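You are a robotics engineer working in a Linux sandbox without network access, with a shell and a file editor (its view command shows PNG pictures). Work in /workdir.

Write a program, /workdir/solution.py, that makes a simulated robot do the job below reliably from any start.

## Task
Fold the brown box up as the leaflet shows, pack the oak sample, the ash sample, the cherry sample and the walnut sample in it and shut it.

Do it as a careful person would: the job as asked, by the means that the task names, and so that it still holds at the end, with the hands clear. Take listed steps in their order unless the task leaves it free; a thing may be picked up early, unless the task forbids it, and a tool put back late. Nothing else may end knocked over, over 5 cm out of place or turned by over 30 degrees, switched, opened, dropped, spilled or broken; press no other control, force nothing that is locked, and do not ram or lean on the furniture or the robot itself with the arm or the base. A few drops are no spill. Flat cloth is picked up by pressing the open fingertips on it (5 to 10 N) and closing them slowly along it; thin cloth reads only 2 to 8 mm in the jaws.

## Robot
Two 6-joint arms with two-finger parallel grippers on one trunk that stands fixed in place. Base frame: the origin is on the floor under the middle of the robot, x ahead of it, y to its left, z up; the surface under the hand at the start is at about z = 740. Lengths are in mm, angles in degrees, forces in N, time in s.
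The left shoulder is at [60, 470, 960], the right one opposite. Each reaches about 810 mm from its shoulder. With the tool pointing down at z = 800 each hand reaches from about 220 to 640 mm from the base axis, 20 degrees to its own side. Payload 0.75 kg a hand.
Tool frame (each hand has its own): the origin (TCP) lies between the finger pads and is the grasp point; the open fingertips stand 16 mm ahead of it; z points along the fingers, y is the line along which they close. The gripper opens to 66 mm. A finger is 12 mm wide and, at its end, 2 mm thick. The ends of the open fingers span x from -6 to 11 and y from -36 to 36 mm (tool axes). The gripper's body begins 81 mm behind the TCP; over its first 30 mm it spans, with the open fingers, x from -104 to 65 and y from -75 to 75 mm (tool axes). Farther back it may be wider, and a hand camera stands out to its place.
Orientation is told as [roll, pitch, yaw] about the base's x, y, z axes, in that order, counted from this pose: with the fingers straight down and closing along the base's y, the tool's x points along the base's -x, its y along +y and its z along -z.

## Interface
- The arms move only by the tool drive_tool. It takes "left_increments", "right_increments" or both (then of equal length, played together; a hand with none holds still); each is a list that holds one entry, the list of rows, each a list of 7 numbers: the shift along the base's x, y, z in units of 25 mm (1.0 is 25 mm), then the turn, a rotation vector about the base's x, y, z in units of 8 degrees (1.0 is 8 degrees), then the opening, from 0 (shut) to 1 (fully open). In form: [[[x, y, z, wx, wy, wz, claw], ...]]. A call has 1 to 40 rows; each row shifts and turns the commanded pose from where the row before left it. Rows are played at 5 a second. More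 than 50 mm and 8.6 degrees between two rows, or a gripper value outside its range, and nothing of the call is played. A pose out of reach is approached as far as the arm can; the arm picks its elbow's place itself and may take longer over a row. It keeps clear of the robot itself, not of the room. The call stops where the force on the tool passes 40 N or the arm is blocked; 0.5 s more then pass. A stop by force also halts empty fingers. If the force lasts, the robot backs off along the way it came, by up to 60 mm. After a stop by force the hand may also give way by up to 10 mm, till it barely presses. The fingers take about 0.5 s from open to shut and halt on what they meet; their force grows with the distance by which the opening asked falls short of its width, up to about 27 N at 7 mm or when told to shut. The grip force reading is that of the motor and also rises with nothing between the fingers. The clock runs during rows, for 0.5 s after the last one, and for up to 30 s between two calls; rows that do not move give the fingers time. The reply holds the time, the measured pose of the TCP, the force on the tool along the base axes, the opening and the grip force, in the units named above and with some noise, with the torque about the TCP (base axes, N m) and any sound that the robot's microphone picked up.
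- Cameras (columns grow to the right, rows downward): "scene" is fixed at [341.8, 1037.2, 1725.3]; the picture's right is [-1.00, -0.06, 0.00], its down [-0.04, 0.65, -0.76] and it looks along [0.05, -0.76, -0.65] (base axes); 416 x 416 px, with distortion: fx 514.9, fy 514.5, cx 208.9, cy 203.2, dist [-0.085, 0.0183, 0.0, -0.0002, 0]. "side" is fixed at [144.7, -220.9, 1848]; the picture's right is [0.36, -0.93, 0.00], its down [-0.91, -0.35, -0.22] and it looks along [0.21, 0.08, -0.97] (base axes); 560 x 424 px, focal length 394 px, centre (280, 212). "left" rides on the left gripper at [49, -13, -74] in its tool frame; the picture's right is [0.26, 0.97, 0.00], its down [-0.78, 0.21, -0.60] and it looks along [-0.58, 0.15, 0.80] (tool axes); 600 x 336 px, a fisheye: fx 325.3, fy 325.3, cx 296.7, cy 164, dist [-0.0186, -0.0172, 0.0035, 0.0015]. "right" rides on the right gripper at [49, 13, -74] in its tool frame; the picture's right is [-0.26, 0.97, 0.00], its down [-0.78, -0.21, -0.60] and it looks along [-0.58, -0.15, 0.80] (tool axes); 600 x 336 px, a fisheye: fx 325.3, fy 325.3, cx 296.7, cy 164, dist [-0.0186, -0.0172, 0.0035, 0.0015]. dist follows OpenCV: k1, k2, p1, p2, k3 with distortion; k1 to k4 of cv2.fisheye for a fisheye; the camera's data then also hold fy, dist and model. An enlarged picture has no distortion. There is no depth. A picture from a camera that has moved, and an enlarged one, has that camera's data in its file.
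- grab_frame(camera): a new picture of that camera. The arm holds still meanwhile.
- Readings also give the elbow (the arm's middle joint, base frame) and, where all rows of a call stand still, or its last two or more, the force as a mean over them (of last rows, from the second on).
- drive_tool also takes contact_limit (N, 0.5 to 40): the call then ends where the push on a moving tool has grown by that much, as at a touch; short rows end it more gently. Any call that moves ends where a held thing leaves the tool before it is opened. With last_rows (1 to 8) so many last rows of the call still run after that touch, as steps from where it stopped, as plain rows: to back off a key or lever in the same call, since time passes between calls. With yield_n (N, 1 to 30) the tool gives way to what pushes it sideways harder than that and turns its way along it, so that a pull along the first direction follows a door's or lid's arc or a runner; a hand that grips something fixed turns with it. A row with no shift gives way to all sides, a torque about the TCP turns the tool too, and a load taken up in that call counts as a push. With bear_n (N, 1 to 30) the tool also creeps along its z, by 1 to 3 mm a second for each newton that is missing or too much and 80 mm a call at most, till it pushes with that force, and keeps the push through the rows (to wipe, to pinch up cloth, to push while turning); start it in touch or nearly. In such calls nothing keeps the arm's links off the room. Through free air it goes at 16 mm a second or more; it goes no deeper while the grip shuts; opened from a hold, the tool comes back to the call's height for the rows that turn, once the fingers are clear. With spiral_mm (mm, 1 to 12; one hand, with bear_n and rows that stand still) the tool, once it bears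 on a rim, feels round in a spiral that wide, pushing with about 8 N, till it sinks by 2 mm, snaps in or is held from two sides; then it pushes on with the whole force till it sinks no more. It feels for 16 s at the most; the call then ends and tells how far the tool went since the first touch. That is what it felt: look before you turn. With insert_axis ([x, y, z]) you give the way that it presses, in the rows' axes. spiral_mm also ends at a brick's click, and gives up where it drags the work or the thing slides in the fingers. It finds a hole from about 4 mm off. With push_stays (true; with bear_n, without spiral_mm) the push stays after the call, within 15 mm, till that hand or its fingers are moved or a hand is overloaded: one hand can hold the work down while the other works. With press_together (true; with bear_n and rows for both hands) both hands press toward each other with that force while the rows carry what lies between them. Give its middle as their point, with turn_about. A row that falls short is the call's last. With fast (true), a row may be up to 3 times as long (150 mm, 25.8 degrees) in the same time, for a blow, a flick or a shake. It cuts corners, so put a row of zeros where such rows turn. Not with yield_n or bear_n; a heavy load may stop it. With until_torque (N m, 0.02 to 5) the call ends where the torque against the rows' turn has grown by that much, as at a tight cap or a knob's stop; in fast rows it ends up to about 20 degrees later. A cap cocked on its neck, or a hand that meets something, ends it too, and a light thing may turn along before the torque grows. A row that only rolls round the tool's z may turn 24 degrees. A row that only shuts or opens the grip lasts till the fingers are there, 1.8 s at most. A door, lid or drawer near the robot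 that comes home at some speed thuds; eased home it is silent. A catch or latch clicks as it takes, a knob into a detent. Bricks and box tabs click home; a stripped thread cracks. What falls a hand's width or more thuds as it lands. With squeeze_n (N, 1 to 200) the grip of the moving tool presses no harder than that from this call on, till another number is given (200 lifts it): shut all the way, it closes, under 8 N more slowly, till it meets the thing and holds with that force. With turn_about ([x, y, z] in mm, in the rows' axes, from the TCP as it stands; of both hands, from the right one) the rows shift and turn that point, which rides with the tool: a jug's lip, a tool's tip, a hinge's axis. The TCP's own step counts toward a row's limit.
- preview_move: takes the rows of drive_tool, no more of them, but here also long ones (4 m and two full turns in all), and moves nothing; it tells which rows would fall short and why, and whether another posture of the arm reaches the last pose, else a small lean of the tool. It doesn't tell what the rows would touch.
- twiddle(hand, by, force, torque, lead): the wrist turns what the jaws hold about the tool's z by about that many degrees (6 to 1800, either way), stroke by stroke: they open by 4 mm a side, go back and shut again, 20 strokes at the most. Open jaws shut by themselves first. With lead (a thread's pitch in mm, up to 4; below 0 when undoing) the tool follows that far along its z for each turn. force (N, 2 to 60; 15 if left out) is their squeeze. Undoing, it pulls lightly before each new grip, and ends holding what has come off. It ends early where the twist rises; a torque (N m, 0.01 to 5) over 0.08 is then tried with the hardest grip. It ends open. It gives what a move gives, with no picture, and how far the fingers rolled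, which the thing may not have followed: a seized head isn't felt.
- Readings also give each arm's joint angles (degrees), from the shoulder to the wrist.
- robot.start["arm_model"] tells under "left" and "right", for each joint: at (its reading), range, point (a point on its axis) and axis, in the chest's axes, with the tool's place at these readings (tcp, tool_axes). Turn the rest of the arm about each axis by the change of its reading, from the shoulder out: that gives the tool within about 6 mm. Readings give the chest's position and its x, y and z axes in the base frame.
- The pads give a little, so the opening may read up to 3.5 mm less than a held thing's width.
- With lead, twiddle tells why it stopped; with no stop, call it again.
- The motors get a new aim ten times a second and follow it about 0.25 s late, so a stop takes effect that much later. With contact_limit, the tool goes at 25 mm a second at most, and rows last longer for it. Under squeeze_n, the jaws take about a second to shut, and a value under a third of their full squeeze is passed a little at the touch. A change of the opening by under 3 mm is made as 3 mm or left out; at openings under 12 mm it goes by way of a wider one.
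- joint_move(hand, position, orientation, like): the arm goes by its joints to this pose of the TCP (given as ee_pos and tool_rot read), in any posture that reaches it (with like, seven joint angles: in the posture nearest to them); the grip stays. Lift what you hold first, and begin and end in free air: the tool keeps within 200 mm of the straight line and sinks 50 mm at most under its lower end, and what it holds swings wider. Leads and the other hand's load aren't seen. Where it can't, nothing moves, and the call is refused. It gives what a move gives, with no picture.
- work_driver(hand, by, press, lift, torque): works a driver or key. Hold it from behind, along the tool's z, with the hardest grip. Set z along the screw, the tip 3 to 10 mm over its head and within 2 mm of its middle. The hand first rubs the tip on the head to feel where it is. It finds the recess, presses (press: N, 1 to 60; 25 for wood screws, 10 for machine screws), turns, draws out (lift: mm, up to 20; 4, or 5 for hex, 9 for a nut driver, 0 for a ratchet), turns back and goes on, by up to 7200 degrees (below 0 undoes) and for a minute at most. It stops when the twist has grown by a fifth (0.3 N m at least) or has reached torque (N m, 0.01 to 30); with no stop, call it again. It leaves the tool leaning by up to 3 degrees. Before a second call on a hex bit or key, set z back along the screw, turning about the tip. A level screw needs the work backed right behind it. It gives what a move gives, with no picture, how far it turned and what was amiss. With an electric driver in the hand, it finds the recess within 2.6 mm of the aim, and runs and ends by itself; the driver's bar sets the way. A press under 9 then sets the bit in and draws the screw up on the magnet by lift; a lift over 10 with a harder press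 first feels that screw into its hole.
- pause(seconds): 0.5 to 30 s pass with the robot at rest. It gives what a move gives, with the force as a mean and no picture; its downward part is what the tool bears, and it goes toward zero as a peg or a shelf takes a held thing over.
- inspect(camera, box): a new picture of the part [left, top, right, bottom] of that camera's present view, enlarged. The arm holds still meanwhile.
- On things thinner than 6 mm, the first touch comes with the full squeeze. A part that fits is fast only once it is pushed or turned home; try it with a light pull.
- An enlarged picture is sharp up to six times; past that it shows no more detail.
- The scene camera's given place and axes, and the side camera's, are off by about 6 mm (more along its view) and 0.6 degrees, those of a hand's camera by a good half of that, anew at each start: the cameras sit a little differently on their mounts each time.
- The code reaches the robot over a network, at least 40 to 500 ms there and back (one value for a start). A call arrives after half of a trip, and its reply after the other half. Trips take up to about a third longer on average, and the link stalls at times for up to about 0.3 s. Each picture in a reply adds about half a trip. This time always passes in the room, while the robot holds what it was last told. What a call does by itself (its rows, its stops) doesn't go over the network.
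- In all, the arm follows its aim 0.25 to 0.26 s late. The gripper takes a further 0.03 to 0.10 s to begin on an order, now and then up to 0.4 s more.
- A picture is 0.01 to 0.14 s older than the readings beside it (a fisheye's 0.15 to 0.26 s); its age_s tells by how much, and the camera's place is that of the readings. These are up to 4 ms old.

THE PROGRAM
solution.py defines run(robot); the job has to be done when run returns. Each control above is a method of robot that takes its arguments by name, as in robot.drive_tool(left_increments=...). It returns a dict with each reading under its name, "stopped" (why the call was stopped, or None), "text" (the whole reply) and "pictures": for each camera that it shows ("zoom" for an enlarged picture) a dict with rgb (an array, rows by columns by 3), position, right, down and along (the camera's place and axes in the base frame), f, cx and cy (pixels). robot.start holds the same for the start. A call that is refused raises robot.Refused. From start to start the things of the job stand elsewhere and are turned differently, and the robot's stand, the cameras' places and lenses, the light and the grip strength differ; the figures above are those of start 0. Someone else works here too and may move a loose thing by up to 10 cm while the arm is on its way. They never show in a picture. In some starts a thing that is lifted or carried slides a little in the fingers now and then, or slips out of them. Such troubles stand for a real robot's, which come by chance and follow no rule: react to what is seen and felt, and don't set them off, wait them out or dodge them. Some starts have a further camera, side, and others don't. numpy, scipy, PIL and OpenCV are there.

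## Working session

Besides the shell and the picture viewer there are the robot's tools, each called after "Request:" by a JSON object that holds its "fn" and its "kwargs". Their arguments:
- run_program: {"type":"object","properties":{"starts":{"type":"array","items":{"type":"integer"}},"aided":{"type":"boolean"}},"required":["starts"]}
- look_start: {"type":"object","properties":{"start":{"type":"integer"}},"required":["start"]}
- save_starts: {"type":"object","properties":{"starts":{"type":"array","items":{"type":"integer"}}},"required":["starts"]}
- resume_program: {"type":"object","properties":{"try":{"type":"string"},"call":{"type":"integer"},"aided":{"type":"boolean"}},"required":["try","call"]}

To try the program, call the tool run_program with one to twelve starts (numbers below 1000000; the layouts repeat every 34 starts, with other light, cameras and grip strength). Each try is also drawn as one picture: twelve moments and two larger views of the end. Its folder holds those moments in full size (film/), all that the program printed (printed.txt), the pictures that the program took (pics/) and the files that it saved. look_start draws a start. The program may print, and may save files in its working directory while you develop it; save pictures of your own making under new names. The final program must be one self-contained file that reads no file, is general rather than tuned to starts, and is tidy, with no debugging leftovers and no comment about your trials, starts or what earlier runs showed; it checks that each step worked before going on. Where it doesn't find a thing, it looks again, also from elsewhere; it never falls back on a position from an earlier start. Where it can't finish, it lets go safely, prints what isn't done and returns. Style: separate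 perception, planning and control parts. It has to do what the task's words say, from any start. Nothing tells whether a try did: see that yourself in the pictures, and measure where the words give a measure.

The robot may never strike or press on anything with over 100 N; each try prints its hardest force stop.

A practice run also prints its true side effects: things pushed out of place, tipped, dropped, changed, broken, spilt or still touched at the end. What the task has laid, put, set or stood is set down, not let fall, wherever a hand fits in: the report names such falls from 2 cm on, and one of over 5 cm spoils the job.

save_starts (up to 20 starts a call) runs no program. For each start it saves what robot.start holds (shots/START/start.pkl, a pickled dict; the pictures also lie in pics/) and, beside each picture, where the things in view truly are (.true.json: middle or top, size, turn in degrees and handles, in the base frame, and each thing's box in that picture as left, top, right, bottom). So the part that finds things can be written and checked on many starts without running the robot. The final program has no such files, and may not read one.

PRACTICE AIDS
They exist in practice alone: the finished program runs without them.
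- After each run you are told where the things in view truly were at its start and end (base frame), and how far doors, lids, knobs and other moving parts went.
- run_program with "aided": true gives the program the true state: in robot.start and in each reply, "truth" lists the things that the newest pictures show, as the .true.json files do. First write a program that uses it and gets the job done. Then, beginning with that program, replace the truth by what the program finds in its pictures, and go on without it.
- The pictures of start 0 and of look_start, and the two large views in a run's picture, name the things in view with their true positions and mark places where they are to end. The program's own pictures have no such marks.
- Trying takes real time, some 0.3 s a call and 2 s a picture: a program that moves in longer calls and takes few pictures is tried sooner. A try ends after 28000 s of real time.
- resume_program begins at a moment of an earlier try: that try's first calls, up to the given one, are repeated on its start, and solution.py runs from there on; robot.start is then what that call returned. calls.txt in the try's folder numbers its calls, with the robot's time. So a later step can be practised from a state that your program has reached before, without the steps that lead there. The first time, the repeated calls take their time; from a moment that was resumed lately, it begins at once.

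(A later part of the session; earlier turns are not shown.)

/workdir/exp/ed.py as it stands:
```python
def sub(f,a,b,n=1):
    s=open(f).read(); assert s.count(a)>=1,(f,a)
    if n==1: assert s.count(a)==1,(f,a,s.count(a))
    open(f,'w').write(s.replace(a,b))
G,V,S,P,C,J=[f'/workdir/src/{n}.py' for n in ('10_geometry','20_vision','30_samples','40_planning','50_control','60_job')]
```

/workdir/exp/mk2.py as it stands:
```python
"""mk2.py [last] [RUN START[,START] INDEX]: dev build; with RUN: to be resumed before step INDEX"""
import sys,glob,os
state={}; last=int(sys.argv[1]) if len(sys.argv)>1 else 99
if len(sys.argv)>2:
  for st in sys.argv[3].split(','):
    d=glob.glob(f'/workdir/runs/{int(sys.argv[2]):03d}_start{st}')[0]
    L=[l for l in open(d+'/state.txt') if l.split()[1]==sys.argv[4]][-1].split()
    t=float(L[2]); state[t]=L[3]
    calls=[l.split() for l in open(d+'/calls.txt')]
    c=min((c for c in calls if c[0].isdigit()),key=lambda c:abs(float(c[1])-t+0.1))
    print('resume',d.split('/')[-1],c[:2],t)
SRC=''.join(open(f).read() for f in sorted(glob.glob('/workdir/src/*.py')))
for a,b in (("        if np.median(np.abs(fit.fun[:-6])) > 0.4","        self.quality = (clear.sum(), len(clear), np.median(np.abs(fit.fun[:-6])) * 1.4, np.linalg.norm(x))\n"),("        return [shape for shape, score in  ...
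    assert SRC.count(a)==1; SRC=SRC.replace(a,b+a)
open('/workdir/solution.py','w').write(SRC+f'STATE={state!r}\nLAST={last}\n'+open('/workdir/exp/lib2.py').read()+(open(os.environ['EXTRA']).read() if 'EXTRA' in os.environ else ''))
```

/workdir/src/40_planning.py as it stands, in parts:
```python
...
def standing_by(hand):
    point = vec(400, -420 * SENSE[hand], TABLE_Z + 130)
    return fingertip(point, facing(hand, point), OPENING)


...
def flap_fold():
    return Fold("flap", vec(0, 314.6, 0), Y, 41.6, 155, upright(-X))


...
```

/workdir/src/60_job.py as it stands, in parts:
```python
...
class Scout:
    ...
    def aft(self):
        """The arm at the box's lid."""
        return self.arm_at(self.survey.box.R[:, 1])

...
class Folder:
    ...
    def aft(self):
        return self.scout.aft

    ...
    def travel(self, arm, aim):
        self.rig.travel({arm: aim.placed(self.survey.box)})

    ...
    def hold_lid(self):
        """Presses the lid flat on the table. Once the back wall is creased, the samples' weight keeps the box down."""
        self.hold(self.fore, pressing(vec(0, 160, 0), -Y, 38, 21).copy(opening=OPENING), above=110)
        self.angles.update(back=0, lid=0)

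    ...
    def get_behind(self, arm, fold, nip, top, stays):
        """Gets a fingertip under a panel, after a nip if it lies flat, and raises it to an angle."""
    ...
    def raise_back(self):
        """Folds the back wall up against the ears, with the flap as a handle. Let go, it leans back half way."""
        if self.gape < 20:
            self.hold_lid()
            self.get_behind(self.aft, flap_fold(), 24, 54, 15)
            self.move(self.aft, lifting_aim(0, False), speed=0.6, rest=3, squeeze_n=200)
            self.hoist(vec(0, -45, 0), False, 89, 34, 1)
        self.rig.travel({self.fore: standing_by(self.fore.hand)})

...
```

```bash
cd /workdir; sed -n 684,760p src/60_job.py; cat src/40_planning.py
```

```text
    def check_wings(self):
        """A wing that has not gone in would stick out from under the shut lid."""
        view = self.see_lid()
        for name in ("wing+", "wing-"):
            self.confirm(name, self.survey.crease_angle(view, name), 60)


class Job:
    """The steps in their order, and what is done when one of them fails."""

    def __init__(self, robot):
        self.rig = Rig(robot)
        self.scout = Scout(self.rig)
        self.folder, self.packer = Folder(self.rig, self.scout), Packer(self.rig, self.scout)

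    def steps(self):
        folder, sides = self.folder, {"far": 1, "near": -1}
        return [("finding the box and the samples", self.scout.explore),
                ("making room", self.packer.make_room),
                ("laying the blank out", folder.lay_out),
                *[(f"raising the {word} side", partial(folder.raise_side, side)) for word, side in sides.items()],
                *[(f"folding the {word} front ear", partial(folder.fold_front_ear, side)) for word, side in sides.items()],
                ("righting the sides", folder.right_sides),
                ("curling the inner wall", folder.curl_front),
                ("rolling the front wall over", folder.roll_front),
                ("locking its tabs", folder.lock_front),
                *[(f"folding the {word} back ear", partial(folder.fold_back_ear, side)) for word, side in sides.items()],
                ("raising the back wall", folder.raise_back),
                *[(f"packing the {name} sample", partial(self.packer.pack, name)) for name in ("oak", "ash", "cherry", "walnut")],
                ("counting the samples", self.packer.count),
                *[(f"folding the {word} wing", partial(folder.crease_lid, wing_fold(side), 172, 4, 99))
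                  for word, side in sides.items()],
                ("folding the flap", partial(folder.crease_lid, flap_fold(), 108, 0, 56)),
                ("lifting the lid", folder.lift_lid),
                ("shutting the box", folder.shut),
                ("checking that its wings are in", folder.check_wings)]

    def stand_by(self):
        self.rig.travel({arm: standing_by(hand) for hand, arm in self.rig.arms.items()})

    def recover(self, slack):
        """Finds the things anew, and brings the box back if it has left the working place."""
        self.stand_by()
        if self.folder.laid_out:
            self.folder.lay_out(slack)
        elif self.scout.chart:
            self.scout.find_box()
            self.scout.search()

    def attempt(self, what, step):
        """Tries a step up to three times, also if no sense could be made of a picture. Tells whether it came off."""
        for again, slack in ((False, 12), (True, 12), (True, 3)):
            try:
                if again or self.folder.laid_out and not self.folder.in_place(26):
                    self.recover(slack)
                step()
                return True
            except (Trouble, ValueError) as trouble:
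                print(f"While {what}: {trouble}.")
                self.rig.let_go()
        with suppress(Trouble):
            self.stand_by()
        return False


def run(robot):
    job = Job(robot)
    steps = job.steps()
    for index, (what, step) in enumerate(steps):
        if not job.attempt(what, step):
            print("Not done: " + ", ".join(what for what, _ in steps[index:]) + ".")
            return
    print("The box is folded, packed and shut.")


# ======================================================================================
# Planning
# ======================================================================================

class Aim:
    """A tool pose with the opening, and a push (base axes, N) that a point of the tool is to exert."""

    def __init__(self, tool, opening, push=(0, 0, 0), at=(0, 0, TIP)):
        self.tool, self.opening = tool, float(opening)
        self.push, self.at = np.array(push, float), np.array(at, float)

    def copy(self, opening=None, push=None, shift=(0, 0, 0)):
        return Aim(self.tool.shifted(shift), self.opening if opening is None else opening,
                   self.push if push is None else push, self.at)

    def placed(self, frame):
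        """The same aim in the base frame. In a mirrored frame the two fingers change places."""
        tool, swap = frame @ self.tool, vec(1, np.sign(np.linalg.det(frame.R)), 1)
        return Aim(Pose(tool.p, tool.R * swap), self.opening, frame.R @ self.push, self.at * swap)

    def toward(self, other, t):
        tool = nudged(self.tool, t * np.r_[other.tool.p - self.tool.p, turn_between(self.tool.R, other.tool.R)])
        return Aim(tool, *(a + t * (b - a) for a, b in
                           ((self.opening, other.opening), (self.push, other.push), (self.at, other.at))))


def distance(a, b):
    """How far two tool poses are apart, with a degree counted as a millimetre and a half."""
    return math.hypot(np.linalg.norm(a.p - b.p), 1.5 * np.linalg.norm(turn_between(a.R, b.R)))


def straight(start, aims, speed=1.0):
    """One aim for each row, along straight pieces, with a gentle start and end."""
    aims = [start, *aims]
    lengths = [max(np.linalg.norm(b.tool.p - a.tool.p) / 12, np.linalg.norm(turn_between(a.tool.R, b.tool.R)) / 4,
                   abs(b.opening - a.opening) / 25, np.linalg.norm(b.push - a.push) / 7, 1e-3) / speed
               for a, b in zip(aims, aims[1:])]
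    marks = np.r_[0, np.cumsum(lengths)]
    places = np.interp(eased(marks[-1]) * marks[-1], marks, np.arange(len(aims)))
    return [aims[i].toward(aims[i + 1], s - i) for s in places for i in [min(int(s), len(aims) - 2)]]


def eased(rows):
    """Shares of a way at the end of each row, for a way that takes so many rows at full speed."""
    steps = np.ones(math.ceil(rows) + (rows > 2))
    if rows > 2:
        steps[[0, -1]] = 0.5
    return np.cumsum(steps) / steps.sum()


# Outermost points of the gripper with its cameras, in the tool's frame.
HULL = np.array([(x, s * y, z) for s in (1, -1) for x, y, z in
                 [(6, 36, 17), (-6, 36, 17), (20, 76, -72), (-20, 76, -72), (20, 76, -100), (-20, 76, -100),
                  (65, 28, -66), (65, 28, -88), (-60, 25, -115), (-113, 25, -115), (-113, 25, -158)]], float)


def clearance(box, angles, start, end, least):
    """How high the fingertips have to go between two points, to pass over the box."""
    poses = panel_poses(angles)
    points = box @ np.vstack([poses[name] @ RIMS[name][0][1] for name in PANELS])
    way = (end - start)[:2]
    shares = np.clip((points - start)[:, :2] @ way / (way @ way + 1), 0, 1)
    near = np.linalg.norm((points - start)[:, :2] - shares[:, None] * way, axis=1) < 110
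    return max(least, points[near, 2].max(initial=0) - TABLE_Z + 30)


def posture(hand, tool):
    """The joint angles for a pose that the arm has to take."""
    q = arm_joints(hand, tool)
    if q is None:
        raise Trouble(f"the {hand} hand cannot reach {np.round(tool.p)}")
    return q


def within_reach(hand, tool, reach=592.0):
    """The pose drawn toward the shoulder, on its level, as far as the arm needs."""
    wrist = tool.p - HAND * tool.R[:, 2] - SHOULDER[hand]
    excess = np.linalg.norm(wrist[:2]) - math.sqrt(max(reach ** 2 - wrist[2] ** 2, 0.0))
    return tool.shifted(-max(excess, 0.0) * unit(wrist * vec(1, 1, 0)))


def detour(hand, start, end, height):
    """A way through free air: up, across by the joints and down."""
    def raised(aim):
        tool = aim.tool.shifted(Z * max(0.0, TABLE_Z + height - (aim.tool @ HULL)[:, 2].min()))
        return Aim(within_reach(hand, tool), aim.opening, at=aim.at)

    first, last = raised(start), raised(end)
    q0, q1 = posture(hand, first.tool), posture(hand, last.tool)
    across = [raised(Aim(arm_chain(hand, q0 + t * (q1 - q0))[0], first.opening + t * (last.opening - first.opening)))
              for t in np.linspace(0, 1, 13)[1:]]
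    return straight(start, [first, *across, end], speed=1.8)


def upright(camera_side):
    """Fingers straight down, with the hand's camera toward this side."""
    return np.column_stack([camera_side, np.cross(-Z, camera_side), -Z])


def leaning(R, toward, degrees):
    """The same hand with its upper end leant toward a level direction."""
    return turn(np.cross(Z, toward), degrees) @ R


def fingertip(point, R, opening=0.0, side=None, push=(0, 0, 0)):
    """The aim that puts the shut fingers' tip, or that of the open finger on this side, at a point."""
    at = vec(0, 0 if side is None else np.sign(R[:, 1] @ side) * opening / 2, TIP)
    return Aim(Pose(point - R @ at, R), opening, push, at)


def facing(hand, point, lean=0.0, tilt=0.0, spin=0.0):
    """The arm's easiest orientation at a point, leant toward its shoulder, tilted aside and spun about the fingers."""
    back = unit((SHOULDER[hand] - point) * vec(1, 1, 0))
    return turn(back, SENSE[hand] * tilt) @ leaning(turn(Z, SENSE[hand] * spin) @ upright(back), back, lean)


def comfortable(hand, tool):
    """Whether the arm takes this pose, and one above it, with room to spare.

    That is, in its joints, toward its own stand, and toward the far side of the table, where the leaflet leans.
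    """
    x, y, z = (tool @ HULL).T
    near = np.hypot(x - SHOULDER[hand][0], y - SHOULDER[hand][1]).min() < 90 or (x[z < 900] < 190).any()
    far = (x > np.where(np.abs(y) < 340, max(585, tool.p[0] + 25) + 0.3 * (z - TABLE_Z), np.inf))[2:].any()
    postures = [arm_joints(hand, tool.shifted(up * Z)) for up in (0, 100)]
    low, high = (JOINT_RANGE + (8, -8)).T
    return not near and not far and all(q is not None and q[2] > 33 and q[4] > 14 and ((low < q) & (q < high)).all()
                                        for q in postures)


def viewing(point, R, distance):
    """The aim from which the hand's camera sees a point between the open fingers, from this distance."""
    return Aim(Pose(point - R @ (vec(49, 0, -74) + distance * vec(-0.5, 0, 0.865)), R), OPENING)


def standing_by(hand):
    point = vec(400, -420 * SENSE[hand], TABLE_Z + 130)
    return fingertip(point, facing(hand, point), OPENING)


def between(start, end, t):
    return box_frame(*(start.p + t * (end.p - start.p))[:2], start.yaw + t * wrap(end.yaw - start.yaw))


def working_place(box):
    """Where the blank is folded: square to the robot, within reach of both hands."""
    return box_frame(397, -66, 2) if box.R[1, 1] > 0 else box_frame(397, 66, 178)


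def sliding_aims(hand, points, opening, press):
    """Aims that slide a thing along these points by pressing on it, or None if the arm cannot."""
    push = press * (0.35 * unit(points[-1] - points[0] + 1e-6 * X) - Z)

    def aim(point, lean):
        return fingertip(point, facing(hand, (points[0] + points[-1]) / 2, lean), opening, push=push)

    first, last = ([lean for lean in (0, 10, -10, 20, -20, 30, -30, 40, 45) if comfortable(hand, aim(point, lean).tool)]
                   for point in (points[0], points[-1]))
    leans = min(((a, b) for a in first for b in last if abs(a - b) <= 20), key=np.ptp, default=None)
    return leans and [aim(point, lean) for point, lean in zip(points, np.linspace(*leans, len(points)))]


def dragging_aims(hand, frames, ys):
    """Aims that drag the blank through these frames, by the first spot at these ys that stays over the table."""
    for spot in (vec(x, y, CARD) for y in ys for x in (0, 60, -60, 100, -100)):
        points = [frame @ spot for frame in frames]
        aims = points[0][0] > 275 and sliding_aims(hand, points, 0, 8)
        if aims:
            return aims
    raise Trouble(f"the {hand} hand cannot reach the blank")


def work_zone(start, end):
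    """What the blank sweeps on its way from one pose to another, and what the fingers need in front of it."""
    outlines = [np.insert(np.array(panel[3], float), 2, 0, axis=1) for panel in PANELS.values()]
    return ([between(start, end, t) @ outline for t in np.linspace(0, 1, 16) for outline in outlines]
            + [end @ [(-30, -230, 0), (30, -230, 0), (0, 0, 0)]])


# How far the hand leans along a sample, and the opening that leaves room for its neighbours.
GRIP_LEAN, NARROW = 10.0, 56.0


def gripping_aim(hand, sample, opening=OPENING):
    """The jaws across a sample, the hand leaning along it; None if the arm cannot take it where it lies."""
    along = sample.R[:, 0] * np.sign(sample.R[:, 0] @ (SHOULDER[hand] - sample.p))
    for side in (along, -along):
        aim = fingertip(sample.p + 8 * Z, leaning(upright(side), side, GRIP_LEAN), opening)
        if comfortable(hand, aim.tool):
            return aim
    return None


def sample_view(hand, sample):
    """The aim from which to measure a sample: with the hand turned as for the grip, else as steep as the arm can."""
    middle, grip = sample.p + SAMPLE[2] / 2 * Z, gripping_aim(hand, sample)
    for R in ([grip.tool.R] if grip else []) + [facing(hand, middle, lean) for lean in (0, -15, -30, 10, 20, 30)]:
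        for distance in (230, 290):
            aim = viewing(middle, R, distance)
            if comfortable(hand, aim.tool):
                return aim
    raise Trouble(f"the {hand} hand cannot look at {np.round(middle)}")


def parking_place(chart, hand, sample, taken):
    """The nearest place, away from the cells that are taken, where a sample is easy to get at."""
    ground = chart.GROUND
    reach = np.linalg.norm((ground - SHOULDER[hand])[..., :2], axis=2)
    room = np.minimum.reduce([chart.room(taken) - 75, reach - 360, 520 - reach, ground[..., 0] - 320, 520 - ground[..., 0]])
    cost = np.linalg.norm(ground - sample.p, axis=2) + 30 * np.maximum(-room, 0)
    for point in ground.reshape(-1, 3)[np.argsort(cost, axis=None)[:600:3]]:
        place = Pose(point, facing(hand, point) @ TOOL_DOWN)
        if gripping_aim(hand, place):
            return place
    raise Trouble("there is no room on the table")


def slide_into_reach(chart, hand, sample, blocked):
    """Aims that slide a sample by the shortest free straight way to where it can be taken."""
    top = sample.p + SAMPLE[2] * Z
    outline = sample @ SAMPLE_CORNERS
    blocked = blocked & ~chart.covered([outline])
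    for length in range(50, 300, 25):
        for way in (turn(Z, a) @ unit((SHOULDER[hand] - top) * vec(1, 1, 0)) for a in sorted(range(-180, 180, 15), key=abs)):
            if (all(gripping_aim(hand, sample.shifted(way * (length - short))) for short in (0, 30))
                    and not blocked[chart.covered([np.vstack([outline, outline + way * (length + 10)])])].any()):
                aims = sliding_aims(hand, [top + way * length * t for t in (0, *eased(length / 10))], 28, 8)
                if aims:
                    return aims
    raise Trouble("a sample lies out of reach")


def pressing(spot, toward, lean, press):
    """Both fingertips on the card at a spot, the hand leaning out of the other's way."""
    R = leaning(upright(Y), toward, lean)
    at = vec(5.5 * toward[1], 0, TIP)
    return Aim(Pose(spot + CARD * Z - R @ at, R), 50.0, -press * Z, at)


def crease_moment(angle, length):
    """What it takes, in N mm, to fold a crease of this length to an angle."""
    return 0.8 * length * min(1.0, (angle + 5) / 20)


class Fold:
    """The aims, in the box's frame, that raise a flat panel and fold it over."""

    def __init__(self, name, crease, outward, width, length, R, inset=10.0, stiff_from=180.0, lean=0.0):
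        self.name, self.crease, self.outward, self.R = name, crease, outward, R
        self.width, self.length, self.inset, self.stiff_from, self.lean = width, length, inset, stiff_from, lean
        self.span = width + inset - 1

    def nip(self, roll, opening, lift=0.0, out=0.0, press=0.0, inward=0.0):
        """One finger presses inside the crease; the other takes the free edge and rises as the hand rolls."""
        R = leaning(self.R, -self.outward, roll)
        return fingertip(self.crease + (out - self.inset) * self.outward + (CARD + lift) * Z, R, opening,
                         -self.outward, -press * Z - inward * self.outward)

    def direction(self, angle):
        return self.outward * math.cos(math.radians(angle)) + Z * math.sin(math.radians(angle))

    def outer_tip(self, point, angle, push):
        """While the panel is low, the hand may lean outward, so that its inner finger does not drag on the card."""
        R = leaning(self.R, self.outward, np.interp(angle, (20, 55), (self.lean, 0)))
        return fingertip(point, R, OPENING, self.outward, push)

    def foot(self, out, press=0.0, inward=0.0):
        """The outer fingertip on the table, so far beyond the free edge."""
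        return self.outer_tip(self.crease + (self.width + out) * self.outward + (press == 0) * 4 * Z, 0,
                              -press * Z - inward * self.outward)

    def behind(self, angle, depth=10.0, gap=0.0, effort=1.0):
        """The outer finger lies behind the panel at this angle, its tip so deep below the free edge."""
        normal = self.direction(angle + 90)
        edge = self.crease + CARD / 2 * (Z - normal) + (self.width - 1.5 + gap) * self.direction(angle)
        moment = crease_moment(angle, self.length) * (1 + max(0.0, angle - self.stiff_from) / 4)
        push = effort * (normal * moment / (self.width - depth) - self.direction(angle) * np.interp(angle, (55, 85), (4, 0)))
        return self.outer_tip(edge - depth * self.direction(max(angle, 83.5)), angle, push)


def side_fold(side, y):
    """Far over, a side gets stiff, as its ears come to bear on the flat walls."""
    return Fold("side" + TAG[side], vec(side * FLOOR_X, y, 0), side * X, 50.5, 176, upright(Y), 13, stiff_from=134)


def wing_fold(side):
    return Fold("wing" + TAG[side], vec(side * 82, 254, 0), side * X, 42.2, 161, upright(-Y), 15, lean=6)


def flap_fold():
    return Fold("flap", vec(0, 314.6, 0), Y, 41.6, 155, upright(-X))


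def ear_aim(side, end, angle, effort=1.0):
    """A fingertip low down behind the ear of this side (-1, 1) and end of the box, with the ear at this angle."""
    along, ahead = (turn(Z, side * end * a) @ (end * Y) for a in (angle, angle + 90))
    point = vec(side * 90, end * 88.2, 12 + 13 * max(0.0, -side * along[0])) + 47 * along - CARD / 2 * ahead
    lean = (22 if side > 0 else np.interp(angle, (0, 90), (0, 16))) * end * Y + 12 * side * X * (end * along[1])
    R = leaning(turn(Z, side * end * max(angle, 0) / 2) @ upright(end * Y), lean, np.linalg.norm(lean))
    return fingertip(point, R, 45.0, -ahead, effort * ahead * crease_moment(max(angle, 0), 70) / 47)


def rising(angle):
    """The direction of a panel in front of the box that has been raised to this angle."""
    return vec(0, -math.cos(math.radians(angle)), math.sin(math.radians(angle)))


def on_roll(raised, top, inner, place):
    """A point on the outside of the inner wall, so far from its crease, with the three front creases at these angles."""
    return (vec(0, -FLOOR_Y, CARD / 2) + WALL * rising(raised) + 6.9 * rising(raised + top)
            + place * rising(raised + top + inner) - CARD / 2 * rising(raised + top + inner + 90))


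def on_wall(raised, height):
    """A point on the outside of the front wall."""
    return vec(0, -FLOOR_Y, CARD / 2) + height * rising(raised) - CARD / 2 * rising(raised + 90)


def at_front(lean):
    """The jaws closing along the box, the hand leaning away from its front."""
    return leaning(upright(-X), -Y, lean)


def scooping_aim(raised, top, inner, push=0.0, gap=0.0):
    """The outer finger under the inner wall's edge."""
    direction = raised + top + inner
    tip = on_roll(raised, top, inner, 48 + gap) - 9 * rising(max(direction, 48.5))
    return fingertip(tip, at_front(35), OPENING, -Y, push * rising(direction + 90))


def leading_aim(raised, top, inner, opening, push=(0, 0), gap=0.0):
    """The back of the finger on the box's side leads the inner wall's edge up and over."""
    direction = raised + top + inner
    tip = on_roll(raised, top, inner, 48 + gap) - 16 * rising(max(direction, np.interp(direction, (50, 100), (104, 116))))
    return fingertip(tip - 2 * Y, at_front(np.interp(direction, (50, 100), (12, 0))), opening, Y, (0, *push))


def curling_aim(raised, top, inner, force, gap=0.0):
    """That finger's tip pushes the inner wall toward the front wall's foot, so that the top's outer crease gives."""
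    tip = on_roll(raised, top, inner, 33) - gap * rising(raised + top + inner + 90)
    return fingertip(tip, at_front(0), 50, Y, force * unit(on_wall(raised, 0) - tip))


def raising_aim(raised, push=2.5, gap=0.0):
    """The outer finger under the front wall, the other beyond the inner wall."""
    tip = on_wall(raised, WALL + 1) - 10 * rising(max(raised, 54.5)) - gap * Y
    return fingertip(tip, at_front(42), OPENING, -Y, push * rising(raised + 90))


def folding_aim(top, inner, press, gap=0.0, place=39.0):
    """One fingertip on the upright front wall, the other on the inner wall, so far from its crease."""
    tip = on_roll(90, top, inner, place) - gap * rising(180 + top + inner)
    other = on_wall(90, min(38.0, tip[2] - 3.5))
    span = tip - other
    return fingertip(other, at_front(math.degrees(math.atan2(span[2], span[1]))), np.linalg.norm(span), -Y, -press * Z)


def pinching_aim(height, opening, lean, press=0.0):
    """The jaws on the foot of the front wall and of the inner wall."""
    return fingertip(vec(0, max(opening, 10) / 2 - 93.1, height), at_front(lean), opening, push=-press * Z)


def opening_out(angle):
    """The direction of a panel behind the box that has been raised to this angle."""
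    return vec(0, math.cos(math.radians(angle)), math.sin(math.radians(angle)))


def on_lid(back, lid, place, flap=0.0, down=0.0):
    """A point in the lid so far from its hinge, or from there down the flap, with the creases at these angles."""
    return (vec(0, FLOOR_Y, CARD / 2) + WALL * opening_out(back) + place * opening_out(back + lid)
            + down * opening_out(back + lid + flap))


def lifting_aim(back, folded, opening=0.0, gap=0.0):
    """The jaws on the flap, with the back wall at this angle. They pull, so that the lid's crease stays straight.

    A flap that is not folded yet comes straight again as the lid rises.
    """
    lid = min(back / 2, 9.0)
    along = 64 + 0.6 * (back + lid) if folded else 54 + 0.25 * (back + lid)
    tip = on_lid(back, lid, LID, along - back - lid, 17 + gap)
    pull = np.interp(back, (0, 15, 56, 88), (0, 1.5, 1.5, 3)) * opening_out(back + lid)
    return fingertip(tip, leaning(upright(-X), Y, 90 - along), opening, push=pull)


# From this angle on, the lid's crease counts as bent.
BENT = 15.0


def swinging_aim(angle, bent):
    """Both fingertips behind the lid, with the back wall's and the lid's creases together at this angle.

    A lid whose crease is bent already gets pushed at its hinge until the back wall stands, lest its wings hit the ears.
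    """
    back = min(angle - max(min(0.1 * angle, 10), bent), 90)
    place, push = np.interp(angle, (62, 95, 150), (150, 105, 70)), np.interp(angle, (10, 30, 95, 150), (0, 0.8, 1.2, 1.7))
    if bent > BENT:
        outward = np.clip((angle - min(92 + bent, 139)) / 10, 0, 1)
        place, push = 4 + 66 * outward, np.interp(back, (45, 90), (0, 2.5)) - 0.8 * outward
    behind = opening_out(angle - 90)
    tip = on_lid(back, angle - back, place) + CARD / 2 * behind
    R, at = leaning(upright(-Y), Y, np.interp(angle, (100, 150), (45, 51))), vec(5.5, 0, TIP)
    return Aim(Pose(tip - R @ at, R), OPENING, -behind * push, at)


def tucking_aim(ajar, flap, down=28.0, gap=0.0):
    """One fingertip on the lid, which is ajar by this angle, the other so far down the flap, folded to its angle."""
    opening, lid = 52.0, 90 - ajar
    outside = opening_out(lid + flap)
    tip = on_lid(90, lid, LID, flap, down) + CARD / 2 * outside
    drop = (on_lid(90, lid, LID) - tip) @ opening_out(lid) + CARD / 2
    R = leaning(upright(-X), -Y, math.degrees(math.asin(drop / opening)) - ajar)
    push = -opening_out(lid) - outside * np.interp(flap, (55, 92), (0, 125)) / max(down, 24)
    return fingertip(tip + gap * Z, R, opening, -Y, push * (gap == 0))


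def backstop_aim(y, height, press=0.0):
    """Both fingertips behind the back wall."""
    R, at = leaning(upright(-Y), Y, 15), vec(5.5, 0, TIP)
    return Aim(Pose(vec(0, y, height) - R @ at, R), OPENING, -press * Z, at)
```

```bash
cd /workdir; sed -n 316,332p src/60_job.py; python3 - <<'E'
exec(open('exp/ed.py').read())
sub(J,"""        if self.gape < 20:
            self.hold_lid()
            self.get_behind(self.aft, flap_fold(), 24, 54, 15)""","""        if self.gape < 20:
            self.rig.travel({self.aft: standing_by(self.aft.hand)})
            self.hold_lid()
            self.get_behind(self.aft, flap_fold(), 24, 54, 15)""")
E
timeout 500 python3 exp/dry2.py 0,17 0-24 | uniq | grep -v "sweep<\|nip" | cut -c1-200 | head -60
```

```text
    def withdraw(self, arm, *by):
        free = arm.aim.copy(push=(0, 0, 0))
        self.rig.move(arm, free, free.copy(shift=self.survey.box.R @ by), speed=1.5, rest=0)

    def hold(self, arm, aim, most=33, above=75):
        """Presses the box down on the table, unless the hand does so already, with at most this reading of force."""
        if not arm.pushing or distance(arm.aim.tool, aim.placed(self.survey.box).tool) > 20:
            other = self.fore if arm is self.aft else self.aft
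            if other.pushing:
                self.rig.travel({other: standing_by(other.hand)})
            self.travel(arm, aim.copy(push=(0, 0, 0), shift=above * Z))
            self.scout.check_box(arm)
            self.move(arm, aim.copy(push=(0, 0, 0), shift=22 * Z), speed=1.5)
            arm.anchor()
            self.move(arm, aim.copy(push=(0, 0, 0), shift=3 * Z))
            self.rig.settle(arm)
layout 0
   moved [('oak', array([440., 340.]), array([456., 372.])), ('ash', array([ 272., -340.]), array([ 273., -390.]))]
    right_sides {'gap': 21}
    get_behind<fold_up {'gap': 22}
    lift<sweep {'gap': 25}
    get_behind<fold_up {'gap': 23}
    lift<sweep {'gap': 27}
    withdraw<fold_up {'gap': 25}
    lift_lid {'gap': 34}
   time 927
layout 17
   moved [('ash', array([ 464., -336.]), array([ 496., -352.])), ('cherry', array([252., 208.]), array([420., 504.]))]
    right_sides {'gap': 27}
    get_behind<fold_up {'gap': 28}
    lift<sweep {'gap': 29}
    get_behind<fold_up {'gap': 28}
    lift<sweep {'gap': 28}
    withdraw<fold_up {'gap': 30}
   time 941
```

```bash
cd /workdir; python3 exp/mk2.py 24; python3 -c "import ast;ast.parse(open('solution.py').read())"; tail -30 solution.py | cut -c1-160
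```

```text
_wrap(Survey,'fitting',lambda s,r,v,sh:f"{[{k:round(x) for k,x in q.items()} for q in (r[0],r[-1])]}"+(f' margin {s.scores[0]-s.scores[1:].max():.0f}' if sh is 
def dump(job,index):
    rig,scout,packer=job.rig,job.scout,job.packer; c=scout.chart
    s=dict(index=index,survey=rig.survey.__dict__,samples={n:(p.p,p.R) for n,p in scout.samples.items()},scout={k:v for k,v in scout.__dict__.items() if k not i
        packer={k:v for k,v in packer.__dict__.items() if k not in ('rig','survey','scout')},laid_out=job.folder.laid_out,clicks=rig.clicks,
        arms={h:dict(order=a.order,goal=a.goal,heading=a.heading,opening=a.opening,aim=(a.aim.tool.p,a.aim.tool.R,a.aim.opening,a.aim.push,a.aim.at)) for h,a in
    rig.reply=rig.robot.pause(seconds=0.5)
    builtins.print('CMD',index,rig.reply['clock'],base64.b64encode(zlib.compress(pickle.dumps(s))).decode(),file=open('state.txt','a'))
def run(robot):
    t0=time.time(); first=0
    if STATE: robot.start=dict(robot.pause(seconds=0.5),pictures={})
    job=Job(robot); rig,scout,packer=job.rig,job.scout,job.packer
    if STATE:
        s=pickle.loads(zlib.decompress(base64.b64decode(STATE[min(STATE,key=lambda t:abs(t+0.8-robot.start['clock']))]))); rig.survey.__dict__.update(s['survey'
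        job.folder.angles=rig.survey.angles; job.folder.laid_out=s['laid_out']; rig.clicks=s['clicks']
        for h,a in rig.arms.items():
            d=s['arms'][h]; p,R,*rest=d.pop('aim'); a.__dict__.update(d); a.aim=Aim(Pose(p,R),*rest)
        scout.__dict__.update(s['scout']); packer.__dict__.update(s['packer']); scout.samples={n:Pose(*v) for n,v in s['samples'].items()}
        scout.chart=Chart([],rig.survey); scout.chart.bare=s['bare']
    if 'hook' in globals(): hook(job)
    for index,(what,step) in enumerate(job.steps()):
        if not first<=index<=LAST: continue
        if index>first: dump(job,index)
        print(f'== {index} {what} real {time.time()-t0:.0f}',samples(rig.reply))
        try: ok=job.attempt(what,step)
        except Exception as e: ok=False; print(traceback.format_exc())
        if not ok: print('FAILED',index,what); break
        if index==0: print('offsets',scout.cameras,rig.survey.state[:6],rig.survey.state[12:18],{n:_i(p.p[:2]) for n,p in scout.samples.items()})
    r=robot.grab_frame(camera='scene')
    print(f"END real {time.time()-t0:.0f} clock {rig.reply['clock']:.0f}",angles(r),samples(r))
```

Request:
{"fn": "run_program", "kwargs": {"starts": [479264,585293,639579,623068,632052,892547,666262,306497,902367,905653,759574,859386], "aided": true}}

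```text
start 479264: the program ran to its end; ended at 1212 s after 612 calls; force stops 1, the hardest at 40 N; side effects: none; picture: runs/092_start479264/film.png
truly, at the start (base frame, mm): brown box middle [342.0, -49.0, 741.0], turned 9.0 degrees; oak sample middle [439.0, 334.0, 750.0], turned 92.0 degrees; brown box inside top [342.0, -47.0, 743.0], turned 9.0 degrees; ash sample middle [270.0, -350.0, 750.0], turned 50.0 degrees; cherry sample middle [660.0, 391.0, 750.0], turned 11.0 degrees; walnut sample middle [548.0, -415.0, 750.0], turned -151.0 degrees; brown box inner wall middle [369.0, -220.0, 741.0], turned to 0.0 degrees (shut 90.0, open 0.0); brown box wall top middle [364.0, -192.0, 741.0], turned to -0.0 degrees (shut 90.0, open 0.0); brown box front wall middle [360.0, -164.0, 741.0], turned to -0.0 degrees (shut 90.0, open 0.0); brown box left front ear middle [250.0, -182.0, 741.0], turned to -0.0 degrees (shut 90.0, open 0.0); brown box right front ear middle [470.0, -148.0, 741.0], turned to -0.0 degrees (shut 90.0, open 0.0); brown box back wall middle [325.0, 66.0, 741.0], turned to -0.0 degrees (shut 90.0, open 0.0); brown box left back ear middle [214.0, 49.0, 741.0], turned to 0.0 degrees (shut 90.0, open 0.0); brown box lid middle [308.0, 177.0, 741.0], turned to 0.0 degrees (shut 90.0, open 0.0); brown box left lid wing middle [207.0, 164.0, 741.0], turned to 0.0 degrees (shut 90.0, open 0.0); brown box left side middle [232.0, -66.0, 741.0], turned to 0.0 degrees (shut 90.0, open 0.0)
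truly, at the end (base frame, mm): brown box middle [404.0, -65.0, 741.0], turned 2.0 degrees; oak sample middle [433.0, -14.0, 753.0], turned 92.0 degrees; brown box inside top [404.0, -64.0, 743.0], turned 2.0 degrees; ash sample middle [435.0, -96.0, 753.0], turned -88.0 degrees; cherry sample middle [371.0, -13.0, 753.0], turned -88.0 degrees; walnut sample middle [374.0, -101.0, 753.0], turned -87.0 degrees; brown box lid flap middle [393.0, 257.0, 774.0], turned to 63.3 degrees (shut 90.0, open 0.0); brown box wall top middle [407.0, -154.0, 792.0], turned to 85.0 degrees (shut 90.0, open 0.0); brown box front wall middle [407.0, -157.0, 767.0], turned to 89.4 degrees (shut 90.0, open 0.0); brown box right lid wing middle [474.0, 167.0, 770.0], turned to 102.2 degrees (shut 90.0, open 0.0); brown box lid middle [396.0, 162.0, 750.0], turned to -1.3 degrees (shut 90.0, open 0.0); brown box inner wall middle [407.0, -150.0, 767.0], turned to 94.2 degrees (shut 90.0, open 0.0); brown box left lid wing middle [318.0, 162.0, 770.0], turned to 101.9 degrees (shut 90.0, open 0.0); brown box left side middle [317.0, -68.0, 767.0], turned to 88.9 degrees (shut 90.0, open 0.0); brown box right side middle [491.0, -62.0, 767.0], turned to 88.9 degrees (shut 90.0, open 0.0); brown box back wall middle [400.0, 51.0, 744.0], turned to 4.6 degrees (shut 90.0, open 0.0)
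truly, parts that move: brown box inner wall turns from 90 (shut) to 0 (open) degrees: 0 at the start, -0.2 to 106.6 on the way, 94.2 at the end; brown box wall top turns from 90 (shut) to 0 (open) degrees: -0 at the start, -0 to 110.1 on the way, 85 at the end; brown box front wall turns from 90 (shut) to 0 (open) degrees: -0 at the start, -0.3 to 90.5 on the way, 89.4 at the end; brown box left front ear turns from 90 (shut) to 0 (open) degrees: -0 at the start, -38.2 to 141.9 on the way, 89.6 at the end; brown box right front ear turns from 90 (shut) to 0 (open) degrees: -0 at the start, -40.8 to 155.1 on the way, 89.6 at the end; brown box back wall turns from 90 (shut) to 0 (open) degrees: -0 at the start, -0.5 to 90.3 on the way, 4.6 at the end; brown box left back ear turns from 90 (shut) to 0 (open) degrees: 0 at the start, -38.1 to 153.9 on the way, 87.4 at the end; brown box lid turns from 90 (shut) to 0 (open) degrees: 0 at the start, -2.5 to 7.1 on the way, -1.3 at the end

start 585293: the program ran to its end; ended at 1061 s after 555 calls; force stops 1, the hardest at 40 N; side effects: none; picture: runs/092_start585293/film.png
truly, at the start (base frame, mm): brown box middle [338.0, -18.0, 741.0], turned 167.0 degrees; oak sample middle [486.0, 413.0, 750.0], turned 110.0 degrees; brown box inside top [337.0, -19.0, 743.0], turned 167.0 degrees; ash sample middle [461.0, -334.0, 750.0], turned -145.0 degrees; cherry sample middle [246.0, 212.0, 750.0], turned 1.0 degrees; walnut sample middle [447.0, -456.0, 750.0], turned 121.0 degrees; brown box front wall middle [363.0, 96.0, 741.0], turned to -0.0 degrees (shut 90.0, open 0.0); brown box wall top middle [370.0, 124.0, 741.0], turned to -0.0 degrees (shut 90.0, open 0.0); brown box inner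 wall middle [376.0, 151.0, 741.0], turned to 0.0 degrees (shut 90.0, open 0.0); brown box right front ear middle [255.0, 122.0, 741.0], turned to -0.0 degrees (shut 90.0, open 0.0); brown box left lid wing middle [386.0, -266.0, 741.0], turned to 0.0 degrees (shut 90.0, open 0.0); brown box left front ear middle [472.0, 72.0, 741.0], turned to -0.0 degrees (shut 90.0, open 0.0); brown box right side middle [229.0, 7.0, 741.0], turned to 0.0 degrees (shut 90.0, open 0.0); brown box left back ear middle [421.0, -155.0, 741.0], turned to 0.0 degrees (shut 90.0, open 0.0); brown box lid middle [287.0, -240.0, 741.0], turned to 0.0 degrees (shut 90.0, open 0.0); brown box left side middle [447.0, -42.0, 741.0], turned to 0.0 degrees (shut 90.0, open 0.0)
truly, at the end (base frame, mm): brown box middle [390.0, 64.0, 741.0], turned 178.0 degrees; oak sample middle [423.0, 95.0, 753.0], turned 88.0 degrees; brown box inside top [390.0, 62.0, 743.0], turned 178.0 degrees; ash sample middle [418.0, 12.0, 753.0], turned -92.0 degrees; cherry sample middle [361.0, 101.0, 753.0], turned -92.0 degrees; walnut sample middle [357.0, 16.0, 753.0], turned -91.0 degrees; brown box lid flap middle [379.0, -263.0, 770.0], turned to 50.8 degrees (shut 90.0, open 0.0); brown box left lid wing middle [460.0, -169.0, 768.0], turned to 101.7 degrees (shut 90.0, open 0.0); brown box lid middle [382.0, -164.0, 749.0], turned to -1.4 degrees (shut 90.0, open 0.0); brown box wall top middle [393.0, 152.0, 792.0], turned to 89.8 degrees (shut 90.0, open 0.0); brown box right lid wing middle [304.0, -164.0, 768.0], turned to 101.7 degrees (shut 90.0, open 0.0); brown box front wall middle [393.0, 155.0, 767.0], turned to 89.4 degrees (shut 90.0, open 0.0); brown box inner wall middle [393.0, 148.0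, 767.0], turned to 89.4 degrees (shut 90.0, open 0.0); brown box right side middle [303.0, 67.0, 767.0], turned to 89.2 degrees (shut 90.0, open 0.0); brown box back wall middle [386.0, -53.0, 743.0], turned to 4.1 degrees (shut 90.0, open 0.0); brown box left side middle [477.0, 61.0, 767.0], turned to 89.2 degrees (shut 90.0, open 0.0)
truly, parts that move: brown box front wall turns from 90 (shut) to 0 (open) degrees: -0 at the start, -0.2 to 90.5 on the way, 89.4 at the end; brown box wall top turns from 90 (shut) to 0 (open) degrees: -0 at the start, -0 to 114.6 on the way, 89.8 at the end; brown box inner wall turns from 90 (shut) to 0 (open) degrees: 0 at the start, -0.2 to 108.3 on the way, 89.4 at the end; brown box right front ear turns from 90 (shut) to 0 (open) degrees: -0 at the start, -30.7 to 138.2 on the way, 89.6 at the end; brown box left lid wing turns from 90 (shut) to 0 (open) degrees: 0 at the start, 0 to 172 on the way, 101.7 at the end; brown box left front ear turns from 90 (shut) to 0 (open) degrees: -0 at the start, -40.1 to 150.4 on the way, 89.6 at the end; brown box right side turns from 90 (shut) to 0 (open) degrees: 0 at the start, 0 to 147.5 on the way, 89.2 at the end; brown box left back ear turns from 90 (shut) to 0 (open) degrees: 0 at the start, -40 to 156.9 on the way, 90.4 at the end

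start 639579: the program ran to its end; ended at 1141 s after 522 calls; force stops 0; side effects: none; picture: runs/092_start639579/film.png
truly, at the start (base frame, mm): brown box middle [377.0, -136.0, 741.0], turned 24.0 degrees; oak sample middle [487.0, 379.0, 750.0], turned -68.0 degrees; brown box inside top [376.0, -134.0, 743.0], turned 24.0 degrees; ash sample middle [479.0, -383.0, 750.0], turned 66.0 degrees; cherry sample middle [328.0, 257.0, 750.0], turned 127.0 degrees; walnut sample middle [362.0, -437.0, 750.0], turned -137.0 degrees; brown box lid middle [284.0, 73.0, 741.0], turned to 0.0 degrees (shut 90.0, open 0.0); brown box back wall middle [329.0, -29.0, 741.0], turned to -0.0 degrees (shut 90.0, open 0.0); brown box right lid wing middle [375.0, 117.0, 741.0], turned to 0.0 degrees (shut 90.0, open 0.0); brown box right back ear middle [431.0, 16.0, 741.0], turned to 0.0 degrees (shut 90.0, open 0.0); brown box left lid wing middle [190.0, 34.0, 741.0], turned to 0.0 degrees (shut 90.0, open 0.0); brown box lid flap middle [240.0, 170.0, 741.0], turned to 0.0 degrees (shut 90.0, open 0.0); brown box left back ear middle [228.0, -75.0, 741.0], turned to 0.0 degrees (shut 90.0, open 0.0); brown box right side middle [479.0, -90.0, 741.0], turned to 0.0 degrees (shut 90.0, open 0.0); brown box left front ear middle [323.0, -289.0, 741.0], turned to -0.0 degrees (shut 90.0, open 0.0); brown box front wall middle [425.0, -242.0, 741.0], turned to -0.0 degrees (shut 90.0, open 0.0)
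truly, at the end (base frame, mm): brown box middle [391.0, -59.0, 741.0], turned 1.0 degrees; oak sample middle [421.0, -7.0, 753.0], turned -89.0 degrees; brown box inside top [391.0, -57.0, 743.0], turned 1.0 degrees; ash sample middle [423.0, -89.0, 753.0], turned 90.0 degrees; cherry sample middle [358.0, -11.0, 753.0], turned 90.0 degrees; walnut sample middle [360.0, -93.0, 753.0], turned -90.0 degrees; brown box lid flap middle [388.0, 267.0, 771.0], turned to 52.1 degrees (shut 90.0, open 0.0); brown box right lid wing middle [467.0, 172.0, 769.0], turned to 102.6 degrees (shut 90.0, open 0.0); brown box lid middle [389.0, 169.0, 750.0], turned to -1.4 degrees (shut 90.0, open 0.0); brown box left lid wing middle [311.0, 171.0, 769.0], turned to 102.4 degrees (shut 90.0, open 0.0); brown box wall top middle [392.0, -147.0, 792.0], turned to 89.6 degrees (shut 90.0, open 0.0); brown box front wall middle [392.0, -150.0, 767.0], turned to 89.4 degrees (shut 90.0, open 0.0); brown box inner wall middle [392.0, -143.0, 767.0], turned to 89.6 degrees (shut 90.0, open 0.0); brown box right side middle [478.0, -58.0, 767.0], turned to 89.2 degrees (shut 90.0, open 0.0); brown box left side middle [304.0, -59.0, 767.0], turned to 89.2 degrees (shut 90.0, open 0.0); brown box back wall middle [390.0, 58.0, 743.0], turned to 4.3 degrees (shut 90.0, open 0.0)
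truly, parts that move: brown box lid turns from 90 (shut) to 0 (open) degrees: 0 at the start, -2.6 to 7.2 on the way, -1.4 at the end; brown box back wall turns from 90 (shut) to 0 (open) degrees: -0 at the start, -0.2 to 89.8 on the way, 4.3 at the end; brown box right lid wing turns from 90 (shut) to 0 (open) degrees: 0 at the start, 0 to 172 on the way, 102.6 at the end; brown box right back ear turns from 90 (shut) to 0 (open) degrees: 0 at the start, -22.1 to 152 on the way, 87.9 at the end; brown box left lid wing turns from 90 (shut) to 0 (open) degrees: 0 at the start, 0 to 172 on the way, 102.4 at the end; brown box lid flap turns from 90 (shut) to 0 (open) degrees: 0 at the start, -17.1 to 106.8 on the way, 52.1 at the end; brown box left back ear turns from 90 (shut) to 0 (open) degrees: 0 at the start, -26 to 151.7 on the way, 87.8 at the end; brown box right side turns from 90 (shut) to 0 (open) degrees: 0 at the start, 0 to 144.2 on the way, 89.2 at the end

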